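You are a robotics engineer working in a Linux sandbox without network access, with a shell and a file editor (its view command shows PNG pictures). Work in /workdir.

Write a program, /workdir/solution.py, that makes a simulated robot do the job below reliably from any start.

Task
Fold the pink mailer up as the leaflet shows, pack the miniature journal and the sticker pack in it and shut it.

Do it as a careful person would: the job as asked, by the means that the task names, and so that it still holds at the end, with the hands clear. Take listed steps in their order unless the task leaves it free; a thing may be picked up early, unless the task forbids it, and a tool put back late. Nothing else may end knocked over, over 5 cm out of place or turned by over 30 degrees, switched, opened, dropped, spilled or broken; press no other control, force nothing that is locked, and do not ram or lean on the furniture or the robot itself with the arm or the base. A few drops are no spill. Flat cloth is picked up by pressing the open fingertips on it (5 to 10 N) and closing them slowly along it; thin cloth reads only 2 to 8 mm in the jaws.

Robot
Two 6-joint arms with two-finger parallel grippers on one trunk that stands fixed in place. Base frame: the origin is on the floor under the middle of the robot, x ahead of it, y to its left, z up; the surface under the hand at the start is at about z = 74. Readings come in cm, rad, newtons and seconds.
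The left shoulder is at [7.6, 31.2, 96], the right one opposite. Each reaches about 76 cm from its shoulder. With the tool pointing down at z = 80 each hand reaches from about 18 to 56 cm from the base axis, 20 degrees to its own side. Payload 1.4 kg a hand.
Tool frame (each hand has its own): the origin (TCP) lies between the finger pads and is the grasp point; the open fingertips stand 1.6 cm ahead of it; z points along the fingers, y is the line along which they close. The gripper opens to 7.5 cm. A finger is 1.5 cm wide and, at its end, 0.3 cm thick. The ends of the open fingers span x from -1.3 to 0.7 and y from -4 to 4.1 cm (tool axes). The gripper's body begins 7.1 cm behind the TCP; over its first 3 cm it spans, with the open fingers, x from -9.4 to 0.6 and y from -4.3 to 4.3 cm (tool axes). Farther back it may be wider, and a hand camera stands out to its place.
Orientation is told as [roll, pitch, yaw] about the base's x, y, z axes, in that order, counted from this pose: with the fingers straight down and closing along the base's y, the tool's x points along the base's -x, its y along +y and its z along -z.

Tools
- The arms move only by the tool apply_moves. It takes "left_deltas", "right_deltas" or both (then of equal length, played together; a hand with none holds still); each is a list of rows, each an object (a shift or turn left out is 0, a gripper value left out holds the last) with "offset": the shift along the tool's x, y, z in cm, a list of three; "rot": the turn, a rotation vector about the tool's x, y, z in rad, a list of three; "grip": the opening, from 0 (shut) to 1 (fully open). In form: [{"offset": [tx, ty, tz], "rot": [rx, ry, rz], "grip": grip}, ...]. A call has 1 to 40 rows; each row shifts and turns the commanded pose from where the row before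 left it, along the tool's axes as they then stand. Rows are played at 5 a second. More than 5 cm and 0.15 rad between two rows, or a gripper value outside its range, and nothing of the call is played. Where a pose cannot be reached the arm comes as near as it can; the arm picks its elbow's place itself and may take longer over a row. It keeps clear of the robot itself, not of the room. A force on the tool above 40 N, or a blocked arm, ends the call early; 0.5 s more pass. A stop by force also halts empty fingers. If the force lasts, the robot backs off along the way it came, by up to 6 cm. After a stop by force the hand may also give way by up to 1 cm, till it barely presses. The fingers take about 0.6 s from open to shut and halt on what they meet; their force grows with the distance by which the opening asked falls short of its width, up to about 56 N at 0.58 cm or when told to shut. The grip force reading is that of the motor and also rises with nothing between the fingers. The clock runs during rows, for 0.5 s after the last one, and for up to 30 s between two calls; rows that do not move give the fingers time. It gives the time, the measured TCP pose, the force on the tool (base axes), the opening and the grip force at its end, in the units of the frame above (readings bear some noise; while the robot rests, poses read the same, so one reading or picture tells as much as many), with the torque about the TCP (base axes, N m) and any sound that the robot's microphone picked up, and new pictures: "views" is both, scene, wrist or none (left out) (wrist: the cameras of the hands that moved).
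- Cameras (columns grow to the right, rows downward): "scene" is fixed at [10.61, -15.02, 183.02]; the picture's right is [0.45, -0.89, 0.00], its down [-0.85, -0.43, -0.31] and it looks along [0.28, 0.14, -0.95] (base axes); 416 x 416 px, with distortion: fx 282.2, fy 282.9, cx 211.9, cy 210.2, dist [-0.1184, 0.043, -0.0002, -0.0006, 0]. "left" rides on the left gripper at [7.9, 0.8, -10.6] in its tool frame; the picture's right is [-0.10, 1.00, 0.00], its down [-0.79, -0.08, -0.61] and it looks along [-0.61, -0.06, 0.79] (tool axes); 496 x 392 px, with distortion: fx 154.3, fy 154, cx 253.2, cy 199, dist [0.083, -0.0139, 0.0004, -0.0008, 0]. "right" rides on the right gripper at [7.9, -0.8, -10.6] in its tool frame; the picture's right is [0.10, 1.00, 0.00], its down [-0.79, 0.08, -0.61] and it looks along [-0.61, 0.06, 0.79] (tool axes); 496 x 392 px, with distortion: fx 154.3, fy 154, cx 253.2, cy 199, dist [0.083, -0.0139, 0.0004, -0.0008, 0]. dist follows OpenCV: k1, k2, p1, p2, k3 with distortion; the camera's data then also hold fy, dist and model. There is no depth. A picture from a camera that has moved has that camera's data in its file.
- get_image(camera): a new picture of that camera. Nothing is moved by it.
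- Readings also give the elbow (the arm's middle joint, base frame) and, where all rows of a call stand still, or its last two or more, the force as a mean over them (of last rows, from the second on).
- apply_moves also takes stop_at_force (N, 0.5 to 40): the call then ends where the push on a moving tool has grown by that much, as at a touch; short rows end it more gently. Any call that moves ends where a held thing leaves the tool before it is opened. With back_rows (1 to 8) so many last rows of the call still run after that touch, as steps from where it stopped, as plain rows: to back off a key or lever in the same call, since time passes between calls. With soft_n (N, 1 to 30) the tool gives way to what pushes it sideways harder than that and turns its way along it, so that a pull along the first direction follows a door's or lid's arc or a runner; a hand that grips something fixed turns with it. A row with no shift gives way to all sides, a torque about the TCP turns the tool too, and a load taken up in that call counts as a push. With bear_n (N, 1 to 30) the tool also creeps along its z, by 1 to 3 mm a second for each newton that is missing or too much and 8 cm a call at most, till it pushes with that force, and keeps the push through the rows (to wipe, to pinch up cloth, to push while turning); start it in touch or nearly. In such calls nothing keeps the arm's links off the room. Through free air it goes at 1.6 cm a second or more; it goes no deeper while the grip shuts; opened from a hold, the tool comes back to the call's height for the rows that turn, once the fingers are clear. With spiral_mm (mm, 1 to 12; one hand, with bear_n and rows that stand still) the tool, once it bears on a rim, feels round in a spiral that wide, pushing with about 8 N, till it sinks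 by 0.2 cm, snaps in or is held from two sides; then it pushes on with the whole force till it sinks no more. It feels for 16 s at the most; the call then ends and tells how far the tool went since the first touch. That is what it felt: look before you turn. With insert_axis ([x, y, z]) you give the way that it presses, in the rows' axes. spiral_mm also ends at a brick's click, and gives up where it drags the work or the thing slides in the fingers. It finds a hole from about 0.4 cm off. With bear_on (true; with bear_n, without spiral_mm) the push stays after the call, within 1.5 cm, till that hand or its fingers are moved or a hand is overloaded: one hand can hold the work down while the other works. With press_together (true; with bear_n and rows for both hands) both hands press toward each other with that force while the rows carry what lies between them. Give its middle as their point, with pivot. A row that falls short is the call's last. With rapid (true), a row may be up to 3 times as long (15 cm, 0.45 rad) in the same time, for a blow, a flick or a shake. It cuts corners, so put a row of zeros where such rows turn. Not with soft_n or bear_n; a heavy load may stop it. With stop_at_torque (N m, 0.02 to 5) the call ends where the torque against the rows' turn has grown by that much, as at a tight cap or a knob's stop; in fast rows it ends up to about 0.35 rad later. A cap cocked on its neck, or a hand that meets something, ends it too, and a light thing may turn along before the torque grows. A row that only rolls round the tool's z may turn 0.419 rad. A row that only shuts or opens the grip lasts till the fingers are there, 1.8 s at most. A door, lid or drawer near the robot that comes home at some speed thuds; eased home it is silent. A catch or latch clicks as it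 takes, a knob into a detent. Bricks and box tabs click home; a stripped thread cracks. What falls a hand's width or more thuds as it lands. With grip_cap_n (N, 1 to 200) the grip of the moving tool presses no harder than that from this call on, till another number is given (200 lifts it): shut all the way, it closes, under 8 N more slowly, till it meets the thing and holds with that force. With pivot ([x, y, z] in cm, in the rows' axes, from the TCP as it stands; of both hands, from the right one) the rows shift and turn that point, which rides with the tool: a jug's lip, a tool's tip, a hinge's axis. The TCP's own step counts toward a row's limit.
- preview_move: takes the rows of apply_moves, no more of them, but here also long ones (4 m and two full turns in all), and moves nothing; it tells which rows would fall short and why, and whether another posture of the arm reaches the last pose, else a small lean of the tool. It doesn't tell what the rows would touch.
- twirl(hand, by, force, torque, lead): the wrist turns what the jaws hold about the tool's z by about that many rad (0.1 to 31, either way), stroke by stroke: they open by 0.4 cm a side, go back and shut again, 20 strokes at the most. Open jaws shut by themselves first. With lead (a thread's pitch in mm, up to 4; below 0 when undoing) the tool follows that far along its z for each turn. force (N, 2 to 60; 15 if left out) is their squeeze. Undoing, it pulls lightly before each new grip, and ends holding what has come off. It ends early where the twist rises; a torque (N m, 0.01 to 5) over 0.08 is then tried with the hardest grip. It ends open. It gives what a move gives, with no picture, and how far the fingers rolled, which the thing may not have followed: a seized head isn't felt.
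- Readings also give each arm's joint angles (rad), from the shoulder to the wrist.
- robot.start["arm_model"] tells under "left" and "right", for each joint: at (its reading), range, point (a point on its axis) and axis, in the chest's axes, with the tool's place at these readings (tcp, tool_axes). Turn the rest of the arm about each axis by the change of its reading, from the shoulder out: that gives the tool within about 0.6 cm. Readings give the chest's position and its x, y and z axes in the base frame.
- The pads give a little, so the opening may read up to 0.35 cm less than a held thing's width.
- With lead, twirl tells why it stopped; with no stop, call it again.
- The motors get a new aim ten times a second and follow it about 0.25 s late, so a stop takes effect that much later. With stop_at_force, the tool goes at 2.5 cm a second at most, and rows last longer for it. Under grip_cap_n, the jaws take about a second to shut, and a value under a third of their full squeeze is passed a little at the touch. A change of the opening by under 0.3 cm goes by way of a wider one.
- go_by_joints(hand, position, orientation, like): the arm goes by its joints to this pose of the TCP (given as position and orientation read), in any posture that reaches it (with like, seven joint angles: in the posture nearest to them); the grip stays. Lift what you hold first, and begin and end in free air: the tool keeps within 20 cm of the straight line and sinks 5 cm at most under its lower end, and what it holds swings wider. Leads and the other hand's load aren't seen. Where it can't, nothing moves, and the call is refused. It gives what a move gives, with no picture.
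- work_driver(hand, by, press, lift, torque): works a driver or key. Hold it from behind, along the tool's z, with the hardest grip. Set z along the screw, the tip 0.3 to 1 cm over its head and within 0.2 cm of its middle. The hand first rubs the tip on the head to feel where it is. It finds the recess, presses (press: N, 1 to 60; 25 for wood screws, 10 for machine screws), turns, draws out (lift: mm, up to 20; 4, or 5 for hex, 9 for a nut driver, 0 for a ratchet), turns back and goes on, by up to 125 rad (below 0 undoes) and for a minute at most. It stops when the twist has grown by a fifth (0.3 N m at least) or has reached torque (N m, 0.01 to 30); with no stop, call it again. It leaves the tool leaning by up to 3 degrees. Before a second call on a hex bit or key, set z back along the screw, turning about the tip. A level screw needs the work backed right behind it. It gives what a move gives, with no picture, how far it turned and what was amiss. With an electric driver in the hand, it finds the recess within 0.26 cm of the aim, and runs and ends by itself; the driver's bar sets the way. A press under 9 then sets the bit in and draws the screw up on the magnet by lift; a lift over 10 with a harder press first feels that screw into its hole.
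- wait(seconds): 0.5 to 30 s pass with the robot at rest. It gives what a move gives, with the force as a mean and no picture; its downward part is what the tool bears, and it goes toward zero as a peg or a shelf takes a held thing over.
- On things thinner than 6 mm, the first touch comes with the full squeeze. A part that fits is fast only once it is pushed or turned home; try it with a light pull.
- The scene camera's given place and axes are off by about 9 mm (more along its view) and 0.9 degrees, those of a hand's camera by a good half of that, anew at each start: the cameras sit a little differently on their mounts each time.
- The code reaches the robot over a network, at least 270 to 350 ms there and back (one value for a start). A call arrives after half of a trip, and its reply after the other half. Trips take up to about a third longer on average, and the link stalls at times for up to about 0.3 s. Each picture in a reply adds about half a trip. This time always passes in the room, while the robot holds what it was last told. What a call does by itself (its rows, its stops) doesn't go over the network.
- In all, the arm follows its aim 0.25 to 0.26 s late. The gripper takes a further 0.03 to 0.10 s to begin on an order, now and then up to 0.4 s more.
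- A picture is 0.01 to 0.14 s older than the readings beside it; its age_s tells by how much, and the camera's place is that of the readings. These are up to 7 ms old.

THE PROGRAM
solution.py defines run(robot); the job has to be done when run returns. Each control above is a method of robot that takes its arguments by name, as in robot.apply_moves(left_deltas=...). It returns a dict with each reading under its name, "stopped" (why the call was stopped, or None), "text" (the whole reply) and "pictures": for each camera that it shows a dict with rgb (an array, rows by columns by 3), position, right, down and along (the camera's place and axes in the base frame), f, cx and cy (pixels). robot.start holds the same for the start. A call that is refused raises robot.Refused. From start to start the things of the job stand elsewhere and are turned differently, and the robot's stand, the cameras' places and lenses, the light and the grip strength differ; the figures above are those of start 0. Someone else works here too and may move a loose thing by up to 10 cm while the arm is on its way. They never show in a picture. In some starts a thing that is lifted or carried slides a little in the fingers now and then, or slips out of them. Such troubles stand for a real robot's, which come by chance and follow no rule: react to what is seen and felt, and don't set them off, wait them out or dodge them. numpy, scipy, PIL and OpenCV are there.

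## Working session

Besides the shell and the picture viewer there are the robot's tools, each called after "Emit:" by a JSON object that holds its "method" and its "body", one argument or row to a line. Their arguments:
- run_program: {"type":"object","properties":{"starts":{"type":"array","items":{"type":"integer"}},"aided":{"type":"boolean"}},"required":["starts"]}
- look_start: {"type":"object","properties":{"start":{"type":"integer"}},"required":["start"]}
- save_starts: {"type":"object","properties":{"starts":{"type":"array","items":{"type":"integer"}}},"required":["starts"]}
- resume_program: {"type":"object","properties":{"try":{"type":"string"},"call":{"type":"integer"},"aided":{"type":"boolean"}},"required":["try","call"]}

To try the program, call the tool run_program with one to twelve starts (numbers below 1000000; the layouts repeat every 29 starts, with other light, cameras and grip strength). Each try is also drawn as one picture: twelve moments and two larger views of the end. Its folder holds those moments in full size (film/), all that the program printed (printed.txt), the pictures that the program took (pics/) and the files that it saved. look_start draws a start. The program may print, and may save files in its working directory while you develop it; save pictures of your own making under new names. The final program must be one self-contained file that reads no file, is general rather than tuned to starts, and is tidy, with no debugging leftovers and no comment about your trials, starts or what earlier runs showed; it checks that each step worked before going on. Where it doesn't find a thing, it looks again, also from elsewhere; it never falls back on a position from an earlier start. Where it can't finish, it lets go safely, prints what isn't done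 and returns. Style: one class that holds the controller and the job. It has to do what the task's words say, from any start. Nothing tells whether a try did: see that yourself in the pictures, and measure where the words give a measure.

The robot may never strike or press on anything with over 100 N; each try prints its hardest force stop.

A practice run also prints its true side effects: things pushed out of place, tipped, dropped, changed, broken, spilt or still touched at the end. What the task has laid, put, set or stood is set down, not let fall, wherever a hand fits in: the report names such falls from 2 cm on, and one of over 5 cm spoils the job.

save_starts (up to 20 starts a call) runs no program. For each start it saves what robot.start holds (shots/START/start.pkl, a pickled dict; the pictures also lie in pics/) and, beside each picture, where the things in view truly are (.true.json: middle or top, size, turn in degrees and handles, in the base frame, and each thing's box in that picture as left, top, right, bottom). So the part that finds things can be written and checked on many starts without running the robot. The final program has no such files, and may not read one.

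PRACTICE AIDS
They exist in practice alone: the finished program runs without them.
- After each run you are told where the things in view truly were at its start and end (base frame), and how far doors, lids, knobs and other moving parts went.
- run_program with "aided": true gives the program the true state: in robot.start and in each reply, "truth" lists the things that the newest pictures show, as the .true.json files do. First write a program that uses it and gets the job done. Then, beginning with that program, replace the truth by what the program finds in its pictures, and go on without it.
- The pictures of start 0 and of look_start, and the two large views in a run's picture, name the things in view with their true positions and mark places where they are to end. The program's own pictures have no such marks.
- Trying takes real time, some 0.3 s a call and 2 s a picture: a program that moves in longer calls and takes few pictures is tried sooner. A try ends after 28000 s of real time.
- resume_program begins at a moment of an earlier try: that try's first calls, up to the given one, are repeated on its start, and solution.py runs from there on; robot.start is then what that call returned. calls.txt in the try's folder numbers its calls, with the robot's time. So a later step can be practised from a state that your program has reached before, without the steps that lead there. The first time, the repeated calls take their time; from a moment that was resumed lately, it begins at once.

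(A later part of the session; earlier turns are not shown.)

Emit:
{"method": "run_program", "body": {
  "starts": [100,101,102,103,104,105,106,107,108,109,110,111],
  "aided": false
}}

```text
start 100: the program ran to its end; ended at 1169 s after 467 calls; force stops 0; side effects: none; picture: runs/098_start100/film.png
truly, at the start (base frame, cm): pink mailer middle [42.9, 12.6, 74.1], turned -58.0 degrees; miniature journal middle [41.6, 52.2, 74.9], turned -90.0 degrees; pink mailer inside top [43.3, 12.9, 74.3], turned -58.0 degrees; sticker pack middle [41.2, -16.8, 74.8], turned -162.0 degrees; pink mailer front wall middle [35.5, 8.0, 74.1], turned to 0.0 degrees (shut 90.0, open 0.0); pink mailer right front ear middle [42.0, -2.2, 74.1], turned to -0.0 degrees (shut 90.0, open 0.0); pink mailer left front ear middle [29.1, 18.3, 74.1], turned to -0.0 degrees (shut 90.0, open 0.0); pink mailer right outer wall middle [49.7, 1.8, 74.1], turned to -0.0 degrees (shut 90.0, open 0.0); pink mailer right wall top middle [51.5, -1.0, 74.1], turned to 0.0 degrees (shut 90.0, open 0.0); pink mailer left outer wall middle [36.2, 23.5, 74.1], turned to -0.0 degrees (shut 90.0, open 0.0); pink mailer right inner wall middle [53.2, -3.7, 74.1], turned to 0.0 degrees (shut 90.0, open 0.0); pink mailer left wall top middle [34.4, 26.3, 74.1], turned to 0.0 degrees (shut 90.0, open 0.0); pink mailer left inner wall middle [32.7, 29.0, 74.1], turned to 0.0 degrees (shut 90.0, open 0.0); pink mailer back wall middle [50.5, 17.3, 74.1], turned to -0.0 degrees (shut 90.0, open 0.0); pink mailer right back ear middle [56.8, 7.0, 74.1], turned to 0.0 degrees (shut 90.0, open 0.0); pink mailer left back ear middle [43.9, 27.5, 74.1], turned to 0.0 degrees (shut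 90.0, open 0.0)
truly, at the end (base frame, cm): pink mailer left wall top middle [38.4, 9.0, 80.0], turned to 90.5 degrees (shut 90.0, open 0.0); pink mailer right wall top middle [38.2, -10.0, 80.0], turned to 91.8 degrees (shut 90.0, open 0.0); pink mailer left outer wall middle [38.4, 9.4, 77.1], turned to 89.5 degrees (shut 90.0, open 0.0); pink mailer right outer wall middle [38.2, -10.3, 77.1], turned to 89.5 degrees (shut 90.0, open 0.0); pink mailer left inner wall middle [38.4, 8.7, 77.1], turned to 88.8 degrees (shut 90.0, open 0.0); pink mailer right inner wall middle [38.2, -9.6, 77.1], turned to 87.5 degrees (shut 90.0, open 0.0); pink mailer left lid wing middle [38.3, 8.1, 77.6], turned to 94.2 degrees (shut 90.0, open 0.0); pink mailer right lid wing middle [38.2, -9.0, 77.7], turned to 95.9 degrees (shut 90.0, open 0.0); pink mailer lid middle [38.3, -0.5, 79.8], turned to 91.0 degrees (shut 90.0, open 0.0); pink mailer front wall middle [32.3, -0.4, 77.1], turned to 89.1 degrees (shut 90.0, open 0.0); pink mailer tuck flap middle [32.6, -0.4, 77.0], turned to 88.6 degrees (shut 90.0, open 0.0); pink mailer back wall middle [44.1, -0.5, 77.1], turned to 91.3 degrees (shut 90.0, open 0.0); leaflet middle [72.9, -18.6, 87.3], turned -106.0 degrees
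truly, parts that move: pink mailer front wall turns from 90 (shut) to 0 (open) degrees: 0 at the start, 0 to 140.5 on the way, 89.1 at the end; pink mailer right front ear turns from 90 (shut) to 0 (open) degrees: -0 at the start, -12 to 140.6 on the way, 89.5 at the end; pink mailer left front ear turns from 90 (shut) to 0 (open) degrees: -0 at the start, -12 to 140 on the way, 89.5 at the end; pink mailer right outer wall turns from 90 (shut) to 0 (open) degrees: -0 at the start, -0.1 to 90.5 on the way, 89.5 at the end; pink mailer right wall top turns from 90 (shut) to 0 (open) degrees: 0 at the start, 0 to 92.9 on the way, 91.8 at the end; pink mailer left outer wall turns from 90 (shut) to 0 (open) degrees: -0 at the start, -0 to 90.4 on the way, 89.5 at the end; pink mailer right inner wall turns from 90 (shut) to 0 (open) degrees: 0 at the start, 0 to 108.5 on the way, 87.5 at the end; pink mailer left wall top turns from 90 (shut) to 0 (open) degrees: 0 at the start, -1 to 92.1 on the way, 90.5 at the end
The mailer is folded, packed and shut.

start 101: the program ran to its end; ended at 1073 s after 445 calls; force stops 0; side effects: none; picture: runs/098_start101/film.png
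truly, at the start (base frame, cm): pink mailer middle [37.7, 7.0, 74.1], turned -105.0 degrees; miniature journal middle [35.8, 38.8, 74.9], turned 61.0 degrees; pink mailer inside top [38.1, 6.9, 74.3], turned -105.0 degrees; sticker pack middle [45.1, -34.1, 74.8], turned -111.0 degrees; pink mailer left front ear middle [32.5, 21.0, 74.1], turned to -0.0 degrees (shut 90.0, open 0.0); pink mailer left wall top middle [42.0, 22.5, 74.1], turned to 0.0 degrees (shut 90.0, open 0.0); pink mailer left outer wall middle [41.1, 19.3, 74.1], turned to -0.0 degrees (shut 90.0, open 0.0); pink mailer left inner wall middle [42.9, 25.6, 74.1], turned to 0.0 degrees (shut 90.0, open 0.0); pink mailer left back ear middle [49.4, 16.3, 74.1], turned to 0.0 degrees (shut 90.0, open 0.0); pink mailer front wall middle [29.2, 9.3, 74.1], turned to 0.0 degrees (shut 90.0, open 0.0); pink mailer back wall middle [46.3, 4.6, 74.1], turned to -0.0 degrees (shut 90.0, open 0.0); pink mailer left lid wing middle [57.6, 12.8, 74.1], turned to 0.0 degrees (shut 90.0, open 0.0); pink mailer lid middle [54.6, 2.3, 74.1], turned to -0.0 degrees (shut 90.0, open 0.0); pink mailer right front ear middle [26.1, -2.4, 74.1], turned to -0.0 degrees (shut 90.0, open 0.0); pink mailer right outer wall middle [34.3, -5.4, 74.1], turned to -0.0 degrees (shut 90.0, open 0.0); pink mailer right back ear middle [42.9, -7.0, 74.1], turned to 0.0 degrees (shut 90.0, open 0.0)
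truly, at the end (base frame, cm): pink mailer right wall top middle [38.9, -8.9, 80.0], turned to 91.7 degrees (shut 90.0, open 0.0); pink mailer left wall top middle [38.0, 10.1, 80.0], turned to 90.6 degrees (shut 90.0, open 0.0); pink mailer right outer wall middle [39.0, -9.3, 77.1], turned to 89.5 degrees (shut 90.0, open 0.0); pink mailer right inner wall middle [38.9, -8.6, 77.1], turned to 87.7 degrees (shut 90.0, open 0.0); pink mailer left outer wall middle [38.0, 10.4, 77.1], turned to 89.5 degrees (shut 90.0, open 0.0); pink mailer right lid wing middle [38.9, -7.8, 77.7], turned to 98.2 degrees (shut 90.0, open 0.0); pink mailer left inner wall middle [38.0, 9.7, 77.1], turned to 88.7 degrees (shut 90.0, open 0.0); pink mailer left lid wing middle [38.1, 8.9, 77.7], turned to 99.4 degrees (shut 90.0, open 0.0); pink mailer lid middle [38.5, 0.6, 79.8], turned to 91.0 degrees (shut 90.0, open 0.0); pink mailer front wall middle [32.5, 0.3, 77.1], turned to 88.5 degrees (shut 90.0, open 0.0); pink mailer tuck flap middle [32.8, 0.3, 77.0], turned to 88.6 degrees (shut 90.0, open 0.0); pink mailer back wall middle [44.3, 0.9, 77.1], turned to 91.3 degrees (shut 90.0, open 0.0); leaflet middle [72.3, -34.8, 87.3], turned -101.0 degrees
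truly, parts that move: pink mailer left front ear turns from 90 (shut) to 0 (open) degrees: -0 at the start, -17.4 to 139 on the way, 89.5 at the end; pink mailer left wall top turns from 90 (shut) to 0 (open) degrees: 0 at the start, 0 to 92.2 on the way, 90.6 at the end; pink mailer left outer wall turns from 90 (shut) to 0 (open) degrees: -0 at the start, -0.3 to 90.4 on the way, 89.5 at the end; pink mailer left inner wall turns from 90 (shut) to 0 (open) degrees: 0 at the start, 0 to 115.6 on the way, 88.7 at the end; pink mailer left back ear turns from 90 (shut) to 0 (open) degrees: 0 at the start, -9.1 to 161.9 on the way, 89.5 at the end; pink mailer front wall turns from 90 (shut) to 0 (open) degrees: 0 at the start, 0 to 142.6 on the way, 88.5 at the end; pink mailer back wall turns from 90 (shut) to 0 (open) degrees: -0 at the start, -0.6 to 110.2 on the way, 91.3 at the end; pink mailer left lid wing turns from 90 (shut) to 0 (open) degrees: 0 at the start, 0 to 168.5 on the way, 99.4 at the end
The mailer is folded, packed and shut.

start 102: the program ran to its end; ended at 1111 s after 452 calls; force stops 0; side effects: none; picture: runs/098_start102/film.png
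truly, at the start (base frame, cm): pink mailer middle [40.4, 8.5, 74.1], turned -101.0 degrees; miniature journal middle [52.4, 36.0, 74.9], turned 58.0 degrees; pink mailer inside top [40.8, 8.5, 74.3], turned -101.0 degrees; sticker pack middle [27.4, -25.3, 74.8], turned 143.0 degrees; pink mailer right front ear middle [29.6, -1.7, 74.1], turned to -0.0 degrees (shut 90.0, open 0.0); pink mailer right wall top middle [37.4, -7.3, 74.1], turned to 0.0 degrees (shut 90.0, open 0.0); pink mailer right inner wall middle [36.8, -10.4, 74.1], turned to 0.0 degrees (shut 90.0, open 0.0); pink mailer right outer wall middle [38.0, -4.0, 74.1], turned to -0.0 degrees (shut 90.0, open 0.0); pink mailer front wall middle [31.7, 10.2, 74.1], turned to 0.0 degrees (shut 90.0, open 0.0); pink mailer right back ear middle [46.7, -5.0, 74.1], turned to 0.0 degrees (shut 90.0, open 0.0); pink mailer back wall middle [49.1, 6.9, 74.1], turned to -0.0 degrees (shut 90.0, open 0.0); pink mailer left front ear middle [34.1, 22.1, 74.1], turned to -0.0 degrees (shut 90.0, open 0.0); pink mailer right lid wing middle [55.7, -5.5, 74.1], turned to 0.0 degrees (shut 90.0, open 0.0); pink mailer left outer wall middle [42.8, 21.1, 74.1], turned to -0.0 degrees (shut 90.0, open 0.0); pink mailer lid middle [57.6, 5.2, 74.1], turned to -0.0 degrees (shut 90.0, open 0.0); pink mailer left inner wall middle [44.0, 27.5, 74.1], turned to 0.0 degrees (shut 90.0, open 0.0)
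truly, at the end (base frame, cm): pink mailer right wall top middle [39.2, -9.5, 80.1], turned to 90.4 degrees (shut 90.0, open 0.0); pink mailer left wall top middle [38.6, 9.6, 80.0], turned to 90.5 degrees (shut 90.0, open 0.0); pink mailer right outer wall middle [39.2, -9.8, 77.1], turned to 89.5 degrees (shut 90.0, open 0.0); pink mailer left outer wall middle [38.6, 9.9, 77.1], turned to 89.5 degrees (shut 90.0, open 0.0); pink mailer right inner wall middle [39.2, -9.1, 77.1], turned to 88.9 degrees (shut 90.0, open 0.0); pink mailer right lid wing middle [39.1, -8.2, 77.7], turned to 101.6 degrees (shut 90.0, open 0.0); pink mailer left inner wall middle [38.7, 9.2, 77.1], turned to 88.8 degrees (shut 90.0, open 0.0); pink mailer left lid wing middle [38.7, 8.5, 77.7], turned to 96.3 degrees (shut 90.0, open 0.0); leaflet middle [66.9, -34.9, 87.3], turned -80.0 degrees; pink mailer lid middle [38.9, 0.1, 79.8], turned to 91.0 degrees (shut 90.0, open 0.0); pink mailer front wall middle [32.9, -0.1, 77.1], turned to 88.4 degrees (shut 90.0, open 0.0); pink mailer tuck flap middle [33.3, -0.1, 77.0], turned to 88.6 degrees (shut 90.0, open 0.0); pink mailer back wall middle [44.7, 0.2, 77.1], turned to 91.3 degrees (shut 90.0, open 0.0)
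truly, parts that move: pink mailer right front ear turns from 90 (shut) to 0 (open) degrees: -0 at the start, -12.7 to 140.2 on the way, 89.5 at the end; pink mailer right wall top turns from 90 (shut) to 0 (open) degrees: 0 at the start, 0 to 92.7 on the way, 90.4 at the end; pink mailer right inner wall turns from 90 (shut) to 0 (open) degrees: 0 at the start, 0 to 111.8 on the way, 88.9 at the end; pink mailer right outer wall turns from 90 (shut) to 0 (open) degrees: -0 at the start, -0.1 to 90.5 on the way, 89.5 at the end; pink mailer front wall turns from 90 (shut) to 0 (open) degrees: 0 at the start, 0 to 140.9 on the way, 88.4 at the end; pink mailer right back ear turns from 90 (shut) to 0 (open) degrees: 0 at the start, -10 to 168.3 on the way, 89.5 at the end; pink mailer back wall turns from 90 (shut) to 0 (open) degrees: -0 at the start, -0.5 to 110.4 on the way, 91.3 at the end; pink mailer left front ear turns from 90 (shut) to 0 (open) degrees: -0 at the start, -12.7 to 138.7 on the way, 89.5 at the end
The mailer is folded, packed and shut.

start 103: the program ran to its end; ended at 949 s after 418 calls; force stops 0; side effects: none; picture: runs/098_start103/film.png
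truly, at the start (base frame, cm): pink mailer middle [52.5, 5.6, 74.1], turned 137.0 degrees; miniature journal middle [45.4, 37.7, 74.9], turned 140.0 degrees; pink mailer inside top [52.2, 5.3, 74.3], turned 137.0 degrees; sticker pack middle [39.7, -32.8, 74.8], turned -20.0 degrees; pink mailer tuck flap middle [34.7, -13.2, 74.1], turned to -0.0 degrees (shut 90.0, open 0.0); pink mailer right lid wing middle [32.4, 0.2, 74.1], turned to 0.0 degrees (shut 90.0, open 0.0); pink mailer lid middle [40.4, -7.2, 74.1], turned to -0.0 degrees (shut 90.0, open 0.0); pink mailer right back ear middle [37.7, 7.6, 74.1], turned to 0.0 degrees (shut 90.0, open 0.0); pink mailer back wall middle [46.4, -0.8, 74.1], turned to -0.0 degrees (shut 90.0, open 0.0); pink mailer left lid wing middle [48.3, -14.7, 74.1], turned to 0.0 degrees (shut 90.0, open 0.0); pink mailer right outer wall middle [43.1, 14.4, 74.1], turned to -0.0 degrees (shut 90.0, open 0.0); pink mailer right wall top middle [40.8, 16.7, 74.1], turned to 0.0 degrees (shut 90.0, open 0.0); pink mailer left back ear middle [55.3, -9.0, 74.1], turned to 0.0 degrees (shut 90.0, open 0.0); pink mailer right inner wall middle [38.4, 18.9, 74.1], turned to 0.0 degrees (shut 90.0, open 0.0); pink mailer left outer wall middle [61.8, -3.2, 74.1], turned to -0.0 degrees (shut 90.0, open 0.0); pink mailer right front ear middle [49.6, 20.3, 74.1], turned to -0.0 degrees (shut 90.0, open 0.0)
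truly, at the end (base frame, cm): pink mailer middle [34.3, 13.4, 79.5], turned -138.0 degrees; miniature journal middle [43.5, 43.6, 74.9], turned 90.0 degrees; pink mailer inside top [34.5, 13.2, 79.2], turned -138.0 degrees; sticker pack middle [43.1, -41.9, 74.8], turned -92.0 degrees; pink mailer left front ear middle [42.5, 19.1, 85.1], turned to 81.1 degrees (shut 90.0, open 0.0); pink mailer front wall middle [33.9, 13.8, 86.9], turned to 68.6 degrees (shut 90.0, open 0.0); pink mailer left outer wall middle [44.3, 19.7, 80.5], turned to 51.1 degrees (shut 90.0, open 0.0); pink mailer left wall top middle [47.4, 19.4, 81.6], turned to 5.6 degrees (shut 90.0, open 0.0); pink mailer left inner wall middle [49.9, 17.8, 82.9], turned to 21.0 degrees (shut 90.0, open 0.0); pink mailer left back ear middle [44.8, 15.8, 76.8], turned to 92.5 degrees (shut 90.0, open 0.0); pink mailer right front ear middle [24.9, 5.7, 86.9], turned to -1.4 degrees (shut 90.0, open 0.0); pink mailer back wall middle [38.0, 9.4, 74.2], turned to 65.0 degrees (shut 90.0, open 0.0); pink mailer right outer wall middle [24.8, 4.8, 79.5], turned to 0.9 degrees (shut 90.0, open 0.0); pink mailer right lid wing middle [35.8, -4.5, 74.2], turned to 0.2 degrees (shut 90.0, open 0.0); pink mailer left lid wing middle [51.9, 10.2, 74.3], turned to 4.0 degrees (shut 90.0, open 0.0); pink mailer right wall top middle [22.4, 2.5, 79.5], turned to 1.3 degrees (shut 90.0, open 0.0)
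truly, parts that move: pink mailer tuck flap turns from 90 (shut) to 0 (open) degrees: -0 at the start, -0 to 0.1 on the way, 0 at the end; pink mailer right lid wing turns from 90 (shut) to 0 (open) degrees: 0 at the start, 0 to 0.3 on the way, 0.2 at the end; pink mailer lid turns from 90 (shut) to 0 (open) degrees: -0 at the start, -1 to 14.8 on the way, -0.4 at the end; pink mailer right back ear turns from 90 (shut) to 0 (open) degrees: 0 at the start, -9.7 to 0.3 on the way, -0.3 at the end; pink mailer back wall turns from 90 (shut) to 0 (open) degrees: -0 at the start, -0.6 to 140.6 on the way, 65 at the end; pink mailer left lid wing turns from 90 (shut) to 0 (open) degrees: 0 at the start, -3.2 to 28.8 on the way, 4 at the end; pink mailer right outer wall turns from 90 (shut) to 0 (open) degrees: -0 at the start, -4.3 to 4 on the way, 0.9 at the end; pink mailer right wall top turns from 90 (shut) to 0 (open) degrees: 0 at the start, -0.5 to 12.2 on the way, 1.3 at the end
Trouble: the left wall's tabs did not click home.
Trouble: a move ended early (stopped in row 3 (left hand): the arm was blocked; the commanded pose is now the measured one).
Trouble: a move ended early (right hand out of reach, approached as far as the arm can: row 5 (row 5: the arm would meet the robot's body; short by 1.2 cm and 0.0 rad)).
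Trouble: a move ended early (right hand out of reach, approached as far as the arm can: row 5 (row 5: the arm would meet the robot's body; short by 0.1 cm and 0.052 rad)).
Not done: fold the left ears in and lock the left wall; press the left wall's top flat; fold the right ears in and lock the right wall; press the right wall's top flat; pack the journal; pack the sticker pack; fold the tuck flap; fold the lid's left wing; fold the lid's right wing; shut the lid.

start 104: the program ran to its end; ended at 1156 s after 470 calls; force stops 0; side effects: none; picture: runs/098_start104/film.png
truly, at the start (base frame, cm): pink mailer middle [49.8, 16.3, 74.1], turned -136.0 degrees; miniature journal middle [52.7, 42.5, 74.9], turned 81.0 degrees; pink mailer inside top [50.1, 16.0, 74.3], turned -136.0 degrees; sticker pack middle [45.1, -12.7, 74.8], turned 104.0 degrees; pink mailer right inner wall middle [36.0, 2.8, 74.1], turned to 0.0 degrees (shut 90.0, open 0.0); pink mailer right wall top middle [38.3, 5.1, 74.1], turned to 0.0 degrees (shut 90.0, open 0.0); pink mailer right outer wall middle [40.7, 7.4, 74.1], turned to -0.0 degrees (shut 90.0, open 0.0); pink mailer right front ear middle [35.0, 14.1, 74.1], turned to -0.0 degrees (shut 90.0, open 0.0); pink mailer right back ear middle [47.2, 1.6, 74.1], turned to 0.0 degrees (shut 90.0, open 0.0); pink mailer right lid wing middle [54.4, -3.9, 74.1], turned to 0.0 degrees (shut 90.0, open 0.0); pink mailer front wall middle [43.6, 22.6, 74.1], turned to 0.0 degrees (shut 90.0, open 0.0); pink mailer back wall middle [56.0, 10.0, 74.1], turned to -0.0 degrees (shut 90.0, open 0.0); pink mailer lid middle [62.1, 3.8, 74.1], turned to -0.0 degrees (shut 90.0, open 0.0); pink mailer left front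 ear middle [52.3, 31.0, 74.1], turned to -0.0 degrees (shut 90.0, open 0.0)
truly, at the end (base frame, cm): pink mailer left wall top middle [37.2, 9.2, 80.0], turned to 90.5 degrees (shut 90.0, open 0.0); pink mailer right wall top middle [37.5, -9.8, 80.0], turned to 91.2 degrees (shut 90.0, open 0.0); pink mailer left outer wall middle [37.2, 9.5, 77.1], turned to 89.5 degrees (shut 90.0, open 0.0); pink mailer left inner wall middle [37.2, 8.8, 77.1], turned to 88.8 degrees (shut 90.0, open 0.0); pink mailer right outer wall middle [37.5, -10.2, 77.1], turned to 89.5 degrees (shut 90.0, open 0.0); pink mailer left lid wing middle [37.2, 8.2, 77.6], turned to 94.6 degrees (shut 90.0, open 0.0); pink mailer right inner wall middle [37.5, -9.4, 77.1], turned to 88.2 degrees (shut 90.0, open 0.0); pink mailer right lid wing middle [37.5, -8.8, 77.7], turned to 96.4 degrees (shut 90.0, open 0.0); pink mailer lid middle [37.4, -0.3, 79.8], turned to 91.0 degrees (shut 90.0, open 0.0); pink mailer front wall middle [31.4, -0.4, 77.1], turned to 89.0 degrees (shut 90.0, open 0.0); pink mailer tuck flap middle [31.7, -0.4, 77.0], turned to 88.6 degrees (shut 90.0, open 0.0); pink mailer back wall middle [43.2, -0.2, 77.1], turned to 91.3 degrees (shut 90.0, open 0.0)
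truly, parts that move: pink mailer right inner wall turns from 90 (shut) to 0 (open) degrees: 0 at the start, 0 to 107.7 on the way, 88.2 at the end; pink mailer right wall top turns from 90 (shut) to 0 (open) degrees: 0 at the start, 0 to 92.3 on the way, 91.2 at the end; pink mailer right outer wall turns from 90 (shut) to 0 (open) degrees: -0 at the start, -0.1 to 90.5 on the way, 89.5 at the end; pink mailer right front ear turns from 90 (shut) to 0 (open) degrees: -0 at the start, -13.2 to 139.9 on the way, 89.5 at the end; pink mailer right back ear turns from 90 (shut) to 0 (open) degrees: 0 at the start, -8.7 to 169.4 on the way, 89.5 at the end; pink mailer right lid wing turns from 90 (shut) to 0 (open) degrees: 0 at the start, 0 to 163.9 on the way, 96.4 at the end; pink mailer front wall turns from 90 (shut) to 0 (open) degrees: 0 at the start, 0 to 141.1 on the way, 89 at the end; pink mailer back wall turns from 90 (shut) to 0 (open) degrees: -0 at the start, -0.7 to 109.7 on the way, 91.3 at the end
The mailer is folded, packed and shut.

start 105: the program ran to its end; ended at 1123 s after 470 calls; force stops 0; side effects: none; picture: runs/098_start105/film.png
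truly, at the start (base frame, cm): pink mailer middle [47.5, -2.5, 74.1], turned -162.0 degrees; miniature journal middle [35.2, 39.6, 74.9], turned 84.0 degrees; pink mailer inside top [47.6, -2.9, 74.3], turned -162.0 degrees; sticker pack middle [41.7, -37.3, 74.8], turned 4.0 degrees; pink mailer right inner wall middle [29.1, -8.4, 74.1], turned to -0.0 degrees (shut 90.0, open 0.0); pink mailer right wall top middle [32.2, -7.4, 74.1], turned to -0.0 degrees (shut 90.0, open 0.0); pink mailer right outer wall middle [35.3, -6.4, 74.1], turned to -0.0 degrees (shut 90.0, open 0.0); pink mailer right back ear middle [38.6, -14.5, 74.1], turned to 0.0 degrees (shut 90.0, open 0.0); pink mailer right front ear middle [33.3, 2.1, 74.1], turned to -0.0 degrees (shut 90.0, open 0.0); pink mailer right lid wing middle [42.5, -22.6, 74.1], turned to 0.0 degrees (shut 90.0, open 0.0); pink mailer back wall middle [50.2, -10.9, 74.1], turned to -0.0 degrees (shut 90.0, open 0.0); pink mailer front wall middle [44.8, 5.9, 74.1], turned to 0.0 degrees (shut 90.0, open 0.0); pink mailer lid middle [52.9, -19.2, 74.1], turned to -0.0 degrees (shut 90.0, open 0.0); pink mailer tuck flap middle [55.4, -27.1, 74.1], turned to -0.0 degrees (shut 90.0, open 0.0)
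truly, at the end (base frame, cm): pink mailer right wall top middle [38.8, -9.5, 80.1], turned to 89.4 degrees (shut 90.0, open 0.0); pink mailer left wall top middle [38.7, 9.6, 80.1], turned to 89.2 degrees (shut 90.0, open 0.0); pink mailer right outer wall middle [38.8, -9.8, 77.1], turned to 89.5 degrees (shut 90.0, open 0.0); pink mailer left outer wall middle [38.7, 9.9, 77.1], turned to 89.5 degrees (shut 90.0, open 0.0); pink mailer right inner wall middle [38.8, -9.1, 77.2], turned to 89.9 degrees (shut 90.0, open 0.0); pink mailer left inner wall middle [38.7, 9.2, 77.2], turned to 90.1 degrees (shut 90.0, open 0.0); pink mailer right lid wing middle [38.8, -8.3, 77.7], turned to 100.3 degrees (shut 90.0, open 0.0); pink mailer left lid wing middle [38.7, 8.5, 77.7], turned to 96.9 degrees (shut 90.0, open 0.0); pink mailer lid middle [38.8, 0.0, 79.8], turned to 91.0 degrees (shut 90.0, open 0.0); pink mailer front wall middle [32.8, 0.0, 77.1], turned to 89.0 degrees (shut 90.0, open 0.0); pink mailer tuck flap middle [33.1, 0.0, 77.0], turned to 88.6 degrees (shut 90.0, open 0.0); pink mailer back wall middle [44.6, 0.1, 77.1], turned to 91.3 degrees (shut 90.0, open 0.0)
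truly, parts that move: pink mailer right inner wall turns from 90 (shut) to 0 (open) degrees: -0 at the start, -0 to 111.5 on the way, 89.9 at the end; pink mailer right wall top turns from 90 (shut) to 0 (open) degrees: -0 at the start, -0 to 90.7 on the way, 89.4 at the end; pink mailer right outer wall turns from 90 (shut) to 0 (open) degrees: -0 at the start, -0.1 to 90.5 on the way, 89.5 at the end; pink mailer right back ear turns from 90 (shut) to 0 (open) degrees: 0 at the start, -9 to 164 on the way, 89.5 at the end; pink mailer right front ear turns from 90 (shut) to 0 (open) degrees: -0 at the start, -13.9 to 139.4 on the way, 89.5 at the end; pink mailer right lid wing turns from 90 (shut) to 0 (open) degrees: 0 at the start, 0 to 170 on the way, 100.3 at the end; pink mailer back wall turns from 90 (shut) to 0 (open) degrees: -0 at the start, -0.6 to 110.4 on the way, 91.3 at the end; pink mailer front wall turns from 90 (shut) to 0 (open) degrees: 0 at the start, 0 to 141.4 on the way, 89 at the end
Trouble: a move ended early (left hand out of reach, approached as far as the arm can: row 6 (row 6: the arm would meet the other arm; short by 0.4 cm and 0.0 rad)).
The mailer is folded, packed and shut.

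start 106: the program ran to its end; ended at 1131 s after 447 calls; force stops 0; side effects: none; picture: runs/098_start106/film.png
truly, at the start (base frame, cm): pink mailer middle [47.3, -3.7, 74.1], turned -127.0 degrees; miniature journal middle [33.2, 25.5, 74.9], turned -7.0 degrees; pink mailer inside top [47.6, -4.0, 74.3], turned -127.0 degrees; sticker pack middle [44.8, -48.2, 74.8], turned -153.0 degrees; pink mailer front wall middle [40.3, 1.6, 74.1], turned to 0.0 degrees (shut 90.0, open 0.0); pink mailer right front ear middle [33.0, -8.1, 74.1], turned to -0.0 degrees (shut 90.0, open 0.0); pink mailer right inner wall middle [35.6, -19.1, 74.1], turned to 0.0 degrees (shut 90.0, open 0.0); pink mailer right wall top middle [37.6, -16.5, 74.1], turned to 0.0 degrees (shut 90.0, open 0.0); pink mailer right outer wall middle [39.6, -13.9, 74.1], turned to -0.0 degrees (shut 90.0, open 0.0); pink mailer left front ear middle [47.7, 11.2, 74.1], turned to -0.0 degrees (shut 90.0, open 0.0); pink mailer right back ear middle [46.9, -18.7, 74.1], turned to 0.0 degrees (shut 90.0, open 0.0); pink mailer left outer wall middle [55.1, 6.5, 74.1], turned to -0.0 degrees (shut 90.0, open 0.0); pink mailer back wall middle [54.4, -9.1, 74.1], turned to -0.0 degrees (shut 90.0, open 0.0); pink mailer right lid wing middle [54.8, -23.1, 74.1], turned to 0.0 degrees (shut 90.0, open 0.0); pink mailer left wall top middle [57.0, 9.1, 74.1], turned to 0.0 degrees (shut 90.0, open 0.0); pink mailer left inner wall middle [59.0, 11.6, 74.1], turned to 0.0 degrees (shut 90.0, open 0.0)
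truly, at the end (base frame, cm): pink mailer right wall top middle [37.1, -10.3, 80.1], turned to 90.0 degrees (shut 90.0, open 0.0); pink mailer left wall top middle [37.2, 8.8, 80.1], turned to 90.3 degrees (shut 90.0, open 0.0); pink mailer right outer wall middle [37.1, -10.6, 77.1], turned to 89.5 degrees (shut 90.0, open 0.0); pink mailer left outer wall middle [37.2, 9.1, 77.1], turned to 89.5 degrees (shut 90.0, open 0.0); pink mailer right inner wall middle [37.1, -9.9, 77.1], turned to 89.3 degrees (shut 90.0, open 0.0); pink mailer right lid wing middle [37.1, -9.1, 77.7], turned to 99.6 degrees (shut 90.0, open 0.0); pink mailer left inner wall middle [37.2, 8.4, 77.1], turned to 89.0 degrees (shut 90.0, open 0.0); pink mailer left lid wing middle [37.2, 7.8, 77.6], turned to 94.3 degrees (shut 90.0, open 0.0); pink mailer lid middle [37.2, -0.7, 79.8], turned to 91.0 degrees (shut 90.0, open 0.0); pink mailer front wall middle [31.2, -0.7, 77.1], turned to 89.0 degrees (shut 90.0, open 0.0); pink mailer tuck flap middle [31.5, -0.7, 77.0], turned to 88.6 degrees (shut 90.0, open 0.0); pink mailer back wall middle [43.0, -0.8, 77.1], turned to 91.3 degrees (shut 90.0, open 0.0); leaflet middle [69.0, -53.6, 87.3], turned -81.0 degrees
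truly, parts that move: pink mailer front wall turns from 90 (shut) to 0 (open) degrees: 0 at the start, 0 to 141.2 on the way, 89 at the end; pink mailer right front ear turns from 90 (shut) to 0 (open) degrees: -0 at the start, -13.3 to 140.6 on the way, 89.5 at the end; pink mailer right inner wall turns from 90 (shut) to 0 (open) degrees: 0 at the start, 0 to 110.1 on the way, 89.3 at the end; pink mailer right wall top turns from 90 (shut) to 0 (open) degrees: 0 at the start, 0 to 91.5 on the way, 90 at the end; pink mailer right outer wall turns from 90 (shut) to 0 (open) degrees: -0 at the start, -0.1 to 90.5 on the way, 89.5 at the end; pink mailer left front ear turns from 90 (shut) to 0 (open) degrees: -0 at the start, -13.3 to 139 on the way, 89.5 at the end; pink mailer right back ear turns from 90 (shut) to 0 (open) degrees: 0 at the start, -8.8 to 170.2 on the way, 89.5 at the end; pink mailer left outer wall turns from 90 (shut) to 0 (open) degrees: -0 at the start, -0.1 to 90.4 on the way, 89.5 at the end
The mailer is folded, packed and shut.

start 107: the program ran to its end; ended at 1129 s after 468 calls; force stops 0; side effects: none; picture: runs/098_start107/film.png
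truly, at the start (base frame, cm): pink mailer middle [41.9, 11.4, 74.1], turned -149.0 degrees; miniature journal middle [30.5, 33.4, 74.9], turned -1.0 degrees; pink mailer inside top [42.1, 11.1, 74.3], turned -149.0 degrees; sticker pack middle [35.3, -18.4, 74.8], turned 173.0 degrees; pink mailer right inner wall middle [25.4, 1.5, 74.1], turned to 0.0 degrees (shut 90.0, open 0.0); pink mailer right wall top middle [28.2, 3.2, 74.1], turned to 0.0 degrees (shut 90.0, open 0.0); pink mailer front wall middle [37.4, 19.0, 74.1], turned to 0.0 degrees (shut 90.0, open 0.0); pink mailer right outer wall middle [31.0, 4.9, 74.1], turned to -0.0 degrees (shut 90.0, open 0.0); pink mailer left front ear middle [47.8, 25.2, 74.1], turned to -0.0 degrees (shut 90.0, open 0.0); pink mailer right back ear middle [36.1, -2.3, 74.1], turned to 0.0 degrees (shut 90.0, open 0.0); pink mailer right front ear middle [27.1, 12.7, 74.1], turned to -0.0 degrees (shut 90.0, open 0.0); pink mailer right lid wing middle [41.7, -9.3, 74.1], turned to 0.0 degrees (shut 90.0, open 0.0); pink mailer left outer wall middle [52.9, 18.0, 74.1], turned to -0.0 degrees (shut 90.0, open 0.0); pink mailer left wall top middle [55.7, 19.7, 74.1], turned to 0.0 degrees (shut 90.0, open 0.0); pink mailer back wall middle [46.5, 3.8, 74.1], turned to -0.0 degrees (shut 90.0, open 0.0); pink mailer left inner wall middle [58.5, 21.4, 74.1], turned to 0.0 degrees (shut 90.0, open 0.0)
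truly, at the end (base frame, cm): pink mailer left wall top middle [35.6, 8.9, 80.0], turned to 90.6 degrees (shut 90.0, open 0.0); pink mailer right wall top middle [35.6, -10.2, 80.1], turned to 90.3 degrees (shut 90.0, open 0.0); pink mailer left outer wall middle [35.6, 9.2, 77.1], turned to 89.5 degrees (shut 90.0, open 0.0); pink mailer left inner wall middle [35.6, 8.5, 77.1], turned to 88.7 degrees (shut 90.0, open 0.0); pink mailer left lid wing middle [35.6, 8.0, 77.6], turned to 92.0 degrees (shut 90.0, open 0.0); pink mailer right outer wall middle [35.6, -10.5, 77.1], turned to 89.5 degrees (shut 90.0, open 0.0); pink mailer right inner wall middle [35.6, -9.8, 77.1], turned to 89.1 degrees (shut 90.0, open 0.0); pink mailer right lid wing middle [35.6, -9.1, 77.7], turned to 96.5 degrees (shut 90.0, open 0.0); pink mailer lid middle [35.6, -0.6, 79.8], turned to 91.0 degrees (shut 90.0, open 0.0); pink mailer front wall middle [29.7, -0.6, 77.1], turned to 89.0 degrees (shut 90.0, open 0.0); pink mailer tuck flap middle [30.0, -0.6, 77.0], turned to 88.6 degrees (shut 90.0, open 0.0); pink mailer back wall middle [41.4, -0.7, 77.1], turned to 91.3 degrees (shut 90.0, open 0.0)
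truly, parts that move: pink mailer right inner wall turns from 90 (shut) to 0 (open) degrees: 0 at the start, 0 to 110.5 on the way, 89.1 at the end; pink mailer right wall top turns from 90 (shut) to 0 (open) degrees: 0 at the start, 0 to 92.7 on the way, 90.3 at the end; pink mailer front wall turns from 90 (shut) to 0 (open) degrees: 0 at the start, 0 to 141.7 on the way, 89 at the end; pink mailer right outer wall turns from 90 (shut) to 0 (open) degrees: -0 at the start, -0.1 to 90.5 on the way, 89.5 at the end; pink mailer left front ear turns from 90 (shut) to 0 (open) degrees: -0 at the start, -14.3 to 138.6 on the way, 89.5 at the end; pink mailer right back ear turns from 90 (shut) to 0 (open) degrees: 0 at the start, -9 to 169.8 on the way, 89.5 at the end; pink mailer right front ear turns from 90 (shut) to 0 (open) degrees: -0 at the start, -14.3 to 138.1 on the way, 89.5 at the end; pink mailer right lid wing turns from 90 (shut) to 0 (open) degrees: 0 at the start, 0 to 164.3 on the way, 96.5 at the end
The mailer is folded, packed and shut.

start 108: the program ran to its end; ended at 1162 s after 467 calls; force stops 0; side effects: none; picture: runs/098_start108/film.png
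truly, at the start (base frame, cm): pink mailer middle [48.1, -1.0, 74.1], turned -55.0 degrees; miniature journal middle [48.6, 37.7, 74.9], turned -69.0 degrees; pink mailer inside top [48.4, -0.7, 74.3], turned -55.0 degrees; sticker pack middle [37.0, -28.1, 74.8], turned -89.0 degrees; pink mailer front wall middle [40.9, -6.0, 74.1], turned to 0.0 degrees (shut 90.0, open 0.0); pink mailer right front ear middle [47.9, -15.9, 74.1], turned to -0.0 degrees (shut 90.0, open 0.0); pink mailer left inner wall middle [37.0, 14.9, 74.1], turned to 0.0 degrees (shut 90.0, open 0.0); pink mailer left wall top middle [38.9, 12.2, 74.1], turned to 0.0 degrees (shut 90.0, open 0.0); pink mailer left front ear middle [34.0, 4.0, 74.1], turned to -0.0 degrees (shut 90.0, open 0.0); pink mailer left outer wall middle [40.8, 9.5, 74.1], turned to -0.0 degrees (shut 90.0, open 0.0); pink mailer right outer wall middle [55.5, -11.5, 74.1], turned to -0.0 degrees (shut 90.0, open 0.0); pink mailer right wall top middle [57.3, -14.1, 74.1], turned to 0.0 degrees (shut 90.0, open 0.0); pink mailer left back ear middle [48.3, 13.9, 74.1], turned to 0.0 degrees (shut 90.0, open 0.0); pink mailer right inner wall middle [59.2, -16.8, 74.1], turned to 0.0 degrees (shut 90.0, open 0.0); pink mailer back wall middle [55.4, 4.1, 74.1], turned to -0.0 degrees (shut 90.0, open 0.0); pink mailer right back ear middle [62.2, -5.9, 74.1], turned to 0.0 degrees (shut 90.0, open 0.0)
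truly, at the end (base frame, cm): pink mailer right wall top middle [38.6, -10.2, 80.1], turned to 90.0 degrees (shut 90.0, open 0.0); pink mailer left wall top middle [38.3, 8.8, 80.0], turned to 90.8 degrees (shut 90.0, open 0.0); pink mailer right outer wall middle [38.6, -10.5, 77.1], turned to 89.5 degrees (shut 90.0, open 0.0); pink mailer left outer wall middle [38.3, 9.2, 77.1], turned to 89.5 degrees (shut 90.0, open 0.0); pink mailer right inner wall middle [38.6, -9.8, 77.2], turned to 89.3 degrees (shut 90.0, open 0.0); pink mailer left inner wall middle [38.3, 8.4, 77.1], turned to 88.5 degrees (shut 90.0, open 0.0); pink mailer right lid wing middle [38.5, -9.1, 77.7], turned to 98.9 degrees (shut 90.0, open 0.0); pink mailer left lid wing middle [38.3, 7.9, 77.6], turned to 92.2 degrees (shut 90.0, open 0.0); pink mailer lid middle [38.5, -0.7, 79.8], turned to 91.0 degrees (shut 90.0, open 0.0); pink mailer front wall middle [32.5, -0.8, 77.1], turned to 89.1 degrees (shut 90.0, open 0.0); pink mailer tuck flap middle [32.8, -0.8, 77.0], turned to 88.6 degrees (shut 90.0, open 0.0); pink mailer back wall middle [44.3, -0.6, 77.1], turned to 91.3 degrees (shut 90.0, open 0.0); leaflet middle [74.9, -43.7, 87.3], turned -82.0 degrees
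truly, parts that move: pink mailer front wall turns from 90 (shut) to 0 (open) degrees: 0 at the start, 0 to 140.3 on the way, 89.1 at the end; pink mailer right front ear turns from 90 (shut) to 0 (open) degrees: -0 at the start, -11.5 to 139.1 on the way, 89.5 at the end; pink mailer left inner wall turns from 90 (shut) to 0 (open) degrees: 0 at the start, 0 to 109.2 on the way, 88.5 at the end; pink mailer left wall top turns from 90 (shut) to 0 (open) degrees: 0 at the start, 0 to 92.2 on the way, 90.8 at the end; pink mailer left front ear turns from 90 (shut) to 0 (open) degrees: -0 at the start, -11.5 to 138.6 on the way, 89.5 at the end; pink mailer left outer wall turns from 90 (shut) to 0 (open) degrees: -0 at the start, -0 to 90.4 on the way, 89.5 at the end; pink mailer right outer wall turns from 90 (shut) to 0 (open) degrees: -0 at the start, -0.1 to 90.5 on the way, 89.5 at the end; pink mailer right wall top turns from 90 (shut) to 0 (open) degrees: 0 at the start, 0 to 91.9 on the way, 90 at the end
The mailer is folded, packed and shut.

start 109: the program ran to its end; ended at 1157 s after 463 calls; force stops 0; side effects: none; picture: runs/098_start109/film.png
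truly, at the start (base frame, cm): pink mailer middle [35.2, -16.9, 74.1], turned -53.0 degrees; miniature journal middle [39.7, 18.7, 74.9], turned -74.0 degrees; pink mailer inside top [35.5, -16.7, 74.3], turned -53.0 degrees; sticker pack middle [28.0, -37.6, 74.8], turned -175.0 degrees; pink mailer left inner wall middle [23.7, -1.4, 74.1], turned to 0.0 degrees (shut 90.0, open 0.0); pink mailer right front ear middle [35.4, -31.8, 74.1], turned to -0.0 degrees (shut 90.0, open 0.0); pink mailer left wall top middle [25.6, -4.0, 74.1], turned to 0.0 degrees (shut 90.0, open 0.0); pink mailer left outer wall middle [27.6, -6.6, 74.1], turned to -0.0 degrees (shut 90.0, open 0.0); pink mailer left back ear middle [35.0, -2.0, 74.1], turned to 0.0 degrees (shut 90.0, open 0.0); pink mailer front wall middle [28.1, -22.2, 74.1], turned to 0.0 degrees (shut 90.0, open 0.0); pink mailer right outer wall middle [42.8, -27.2, 74.1], turned to -0.0 degrees (shut 90.0, open 0.0); pink mailer right wall top middle [44.8, -29.8, 74.1], turned to 0.0 degrees (shut 90.0, open 0.0); pink mailer left front ear middle [21.0, -12.4, 74.1], turned to -0.0 degrees (shut 90.0, open 0.0); pink mailer left lid wing middle [42.9, 2.4, 74.1], turned to 0.0 degrees (shut 90.0, open 0.0); pink mailer right inner wall middle [46.7, -32.4, 74.1], turned to 0.0 degrees (shut 90.0, open 0.0); pink mailer back wall middle [42.3, -11.6, 74.1], turned to -0.0 degrees (shut 90.0, open 0.0)
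truly, at the end (base frame, cm): pink mailer middle [37.8, -0.5, 74.1], turned -89.0 degrees; pink mailer left wall top middle [37.6, 9.0, 80.0], turned to 91.1 degrees (shut 90.0, open 0.0); pink mailer right wall top middle [38.0, -10.0, 80.0], turned to 90.5 degrees (shut 90.0, open 0.0); pink mailer left outer wall middle [37.6, 9.4, 77.1], turned to 89.5 degrees (shut 90.0, open 0.0); pink mailer right outer wall middle [38.0, -10.3, 77.1], turned to 89.5 degrees (shut 90.0, open 0.0); pink mailer left inner wall middle [37.6, 8.6, 77.1], turned to 88.2 degrees (shut 90.0, open 0.0); pink mailer right inner wall middle [38.0, -9.6, 77.1], turned to 88.8 degrees (shut 90.0, open 0.0); pink mailer left lid wing middle [37.6, 8.0, 77.7], turned to 95.8 degrees (shut 90.0, open 0.0); pink mailer right lid wing middle [38.0, -8.9, 77.7], turned to 99.1 degrees (shut 90.0, open 0.0); leaflet middle [65.6, -42.4, 87.3], turned -106.0 degrees; pink mailer lid middle [37.8, -0.5, 79.8], turned to 91.0 degrees (shut 90.0, open 0.0); pink mailer front wall middle [31.9, -0.6, 77.1], turned to 89.0 degrees (shut 90.0, open 0.0); pink mailer tuck flap middle [32.2, -0.6, 77.0], turned to 88.6 degrees (shut 90.0, open 0.0); pink mailer back wall middle [43.6, -0.4, 77.1], turned to 91.3 degrees (shut 90.0, open 0.0)
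truly, parts that move: pink mailer left inner wall turns from 90 (shut) to 0 (open) degrees: 0 at the start, 0 to 111.8 on the way, 88.2 at the end; pink mailer right front ear turns from 90 (shut) to 0 (open) degrees: -0 at the start, -14.8 to 139.8 on the way, 89.5 at the end; pink mailer left wall top turns from 90 (shut) to 0 (open) degrees: 0 at the start, 0 to 92.8 on the way, 91.1 at the end; pink mailer left outer wall turns from 90 (shut) to 0 (open) degrees: -0 at the start, -0 to 90.4 on the way, 89.5 at the end; pink mailer left back ear turns from 90 (shut) to 0 (open) degrees: 0 at the start, -9.8 to 161.6 on the way, 89.5 at the end; pink mailer front wall turns from 90 (shut) to 0 (open) degrees: 0 at the start, 0 to 141.9 on the way, 89 at the end; pink mailer right outer wall turns from 90 (shut) to 0 (open) degrees: -0 at the start, -0.1 to 90.5 on the way, 89.5 at the end; pink mailer right wall top turns from 90 (shut) to 0 (open) degrees: 0 at the start, 0 to 92.9 on the way, 90.5 at the end
The mailer is folded, packed and shut.

start 110: the program ran to its end; ended at 1156 s after 454 calls; force stops 0; side effects: none; picture: runs/098_start110/film.png
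truly, at the start (base frame, cm): pink mailer middle [51.5, 2.1, 74.1], turned 8.0 degrees; miniature journal middle [32.0, 47.2, 74.9], turned 40.0 degrees; pink mailer inside top [51.4, 2.5, 74.3], turned 8.0 degrees; sticker pack middle [43.4, -35.8, 74.8], turned 7.0 degrees; pink mailer left front ear middle [40.6, -8.1, 74.1], turned to -0.0 degrees (shut 90.0, open 0.0); pink mailer left inner wall middle [32.3, -0.4, 74.1], turned to 0.0 degrees (shut 90.0, open 0.0); pink mailer left wall top middle [35.5, 0.0, 74.1], turned to 0.0 degrees (shut 90.0, open 0.0); pink mailer left outer wall middle [38.8, 0.4, 74.1], turned to -0.0 degrees (shut 90.0, open 0.0); pink mailer front wall middle [52.6, -6.6, 74.1], turned to 0.0 degrees (shut 90.0, open 0.0); pink mailer left back ear middle [38.3, 9.2, 74.1], turned to 0.0 degrees (shut 90.0, open 0.0); pink mailer back wall middle [50.3, 10.9, 74.1], turned to -0.0 degrees (shut 90.0, open 0.0); pink mailer left lid wing middle [38.4, 18.2, 74.1], turned to 0.0 degrees (shut 90.0, open 0.0); pink mailer tuck flap middle [48.0, 27.8, 74.1], turned to -0.0 degrees (shut 90.0, open 0.0); pink mailer right front ear middle [64.6, -4.9, 74.1], turned to -0.0 degrees (shut 90.0, open 0.0); pink mailer right outer wall middle [64.1, 3.8, 74.1], turned to -0.0 degrees (shut 90.0, open 0.0); pink mailer lid middle [49.1, 19.5, 74.1], turned to -0.0 degrees (shut 90.0, open 0.0)
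truly, at the end (base frame, cm): pink mailer right wall top middle [38.0, -8.9, 80.0], turned to 90.7 degrees (shut 90.0, open 0.0); pink mailer left wall top middle [37.0, 10.1, 80.1], turned to 90.4 degrees (shut 90.0, open 0.0); pink mailer right outer wall middle [38.1, -9.3, 77.1], turned to 89.5 degrees (shut 90.0, open 0.0); pink mailer left outer wall middle [37.0, 10.4, 77.1], turned to 89.5 degrees (shut 90.0, open 0.0); pink mailer right inner wall middle [38.0, -8.5, 77.1], turned to 88.6 degrees (shut 90.0, open 0.0); pink mailer right lid wing middle [38.0, -7.9, 77.7], turned to 96.0 degrees (shut 90.0, open 0.0); pink mailer left inner wall middle [37.0, 9.7, 77.1], turned to 88.9 degrees (shut 90.0, open 0.0); pink mailer left lid wing middle [37.1, 9.1, 77.7], turned to 95.2 degrees (shut 90.0, open 0.0); pink mailer lid middle [37.6, 0.6, 79.8], turned to 91.0 degrees (shut 90.0, open 0.0); pink mailer front wall middle [31.6, 0.3, 77.1], turned to 89.0 degrees (shut 90.0, open 0.0); pink mailer tuck flap middle [31.9, 0.3, 77.0], turned to 88.6 degrees (shut 90.0, open 0.0); pink mailer back wall middle [43.4, 0.9, 77.1], turned to 91.3 degrees (shut 90.0, open 0.0)
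truly, parts that move: pink mailer left front ear turns from 90 (shut) to 0 (open) degrees: -0 at the start, -9.5 to 138.7 on the way, 89.5 at the end; pink mailer left inner wall turns from 90 (shut) to 0 (open) degrees: 0 at the start, 0 to 110.8 on the way, 88.9 at the end; pink mailer left wall top turns from 90 (shut) to 0 (open) degrees: 0 at the start, 0 to 92 on the way, 90.4 at the end; pink mailer left outer wall turns from 90 (shut) to 0 (open) degrees: -0 at the start, -0 to 90.4 on the way, 89.5 at the end; pink mailer front wall turns from 90 (shut) to 0 (open) degrees: 0 at the start, 0 to 139.4 on the way, 89 at the end; pink mailer left back ear turns from 90 (shut) to 0 (open) degrees: 0 at the start, -11.1 to 156 on the way, 89.5 at the end; pink mailer back wall turns from 90 (shut) to 0 (open) degrees: -0 at the start, -0.7 to 112.1 on the way, 91.3 at the end; pink mailer left lid wing turns from 90 (shut) to 0 (open) degrees: 0 at the start, 0 to 161.6 on the way, 95.2 at the end
The mailer is folded, packed and shut.

start 111: the program ran to its end; ended at 1164 s after 474 calls; force stops 0; side effects: none; picture: runs/098_start111/film.png
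truly, at the start (base frame, cm): pink mailer middle [46.7, 14.2, 74.1], turned -157.0 degrees; miniature journal middle [43.5, 35.7, 74.9], turned -124.0 degrees; pink mailer inside top [46.8, 13.8, 74.3], turned -157.0 degrees; sticker pack middle [41.0, -27.1, 74.8], turned 163.0 degrees; pink mailer right lid wing middle [43.6, -6.3, 74.1], turned to 0.0 degrees (shut 90.0, open 0.0); pink mailer right back ear middle [38.9, 1.4, 74.1], turned to 0.0 degrees (shut 90.0, open 0.0); pink mailer right inner wall middle [28.9, 6.6, 74.1], turned to -0.0 degrees (shut 90.0, open 0.0); pink mailer right wall top middle [31.9, 7.9, 74.1], turned to -0.0 degrees (shut 90.0, open 0.0); pink mailer right front ear middle [32.1, 17.5, 74.1], turned to -0.0 degrees (shut 90.0, open 0.0); pink mailer right outer wall middle [34.9, 9.2, 74.1], turned to -0.0 degrees (shut 90.0, open 0.0); pink mailer front wall middle [43.2, 22.3, 74.1], turned to 0.0 degrees (shut 90.0, open 0.0); pink mailer lid middle [53.5, -1.9, 74.1], turned to -0.0 degrees (shut 90.0, open 0.0); pink mailer back wall middle [50.1, 6.0, 74.1], turned to -0.0 degrees (shut 90.0, open 0.0); pink mailer tuck flap middle [56.8, -9.6, 74.1], turned to -0.0 degrees (shut 90.0, open 0.0); pink mailer left front ear middle [54.4, 27.0, 74.1], turned to -0.0 degrees (shut 90.0, open 0.0); pink mailer left outer wall middle [58.4, 19.2, 74.1], turned to -0.0 degrees (shut 90.0, open 0.0)
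truly, at the end (base frame, cm): pink mailer right wall top middle [39.6, -9.2, 80.1], turned to 90.2 degrees (shut 90.0, open 0.0); pink mailer left wall top middle [39.2, 9.9, 80.0], turned to 90.5 degrees (shut 90.0, open 0.0); pink mailer right outer wall middle [39.6, -9.5, 77.1], turned to 89.5 degrees (shut 90.0, open 0.0); pink mailer left outer wall middle [39.2, 10.2, 77.1], turned to 89.5 degrees (shut 90.0, open 0.0); pink mailer right inner wall middle [39.6, -8.8, 77.1], turned to 89.1 degrees (shut 90.0, open 0.0); pink mailer left inner wall middle [39.2, 9.5, 77.1], turned to 88.8 degrees (shut 90.0, open 0.0); pink mailer right lid wing middle [39.5, -8.2, 77.6], turned to 94.9 degrees (shut 90.0, open 0.0); pink mailer left lid wing middle [39.2, 8.8, 77.7], turned to 96.6 degrees (shut 90.0, open 0.0); pink mailer lid middle [39.4, 0.3, 79.8], turned to 91.0 degrees (shut 90.0, open 0.0); pink mailer front wall middle [33.4, 0.2, 77.1], turned to 89.0 degrees (shut 90.0, open 0.0); pink mailer tuck flap middle [33.7, 0.2, 77.0], turned to 88.6 degrees (shut 90.0, open 0.0); pink mailer back wall middle [45.2, 0.5, 77.1], turned to 91.3 degrees (shut 90.0, open 0.0)
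truly, parts that move: pink mailer right lid wing turns from 90 (shut) to 0 (open) degrees: 0 at the start, 0 to 160.8 on the way, 94.9 at the end; pink mailer right back ear turns from 90 (shut) to 0 (open) degrees: 0 at the start, -10.8 to 168.9 on the way, 89.6 at the end; pink mailer right inner wall turns from 90 (shut) to 0 (open) degrees: -0 at the start, -0 to 111.2 on the way, 89.1 at the end; pink mailer right wall top turns from 90 (shut) to 0 (open) degrees: -0 at the start, -0 to 91.8 on the way, 90.2 at the end; pink mailer right front ear turns from 90 (shut) to 0 (open) degrees: -0 at the start, -12.3 to 138.8 on the way, 89.5 at the end; pink mailer right outer wall turns from 90 (shut) to 0 (open) degrees: -0 at the start, -0.1 to 90.5 on the way, 89.5 at the end; pink mailer front wall turns from 90 (shut) to 0 (open) degrees: 0 at the start, 0 to 140.7 on the way, 89 at the end; pink mailer lid turns from 90 (shut) to 0 (open) degrees: -0 at the start, -15.5 to 91 on the way, 91 at the end
The mailer is folded, packed and shut.
```

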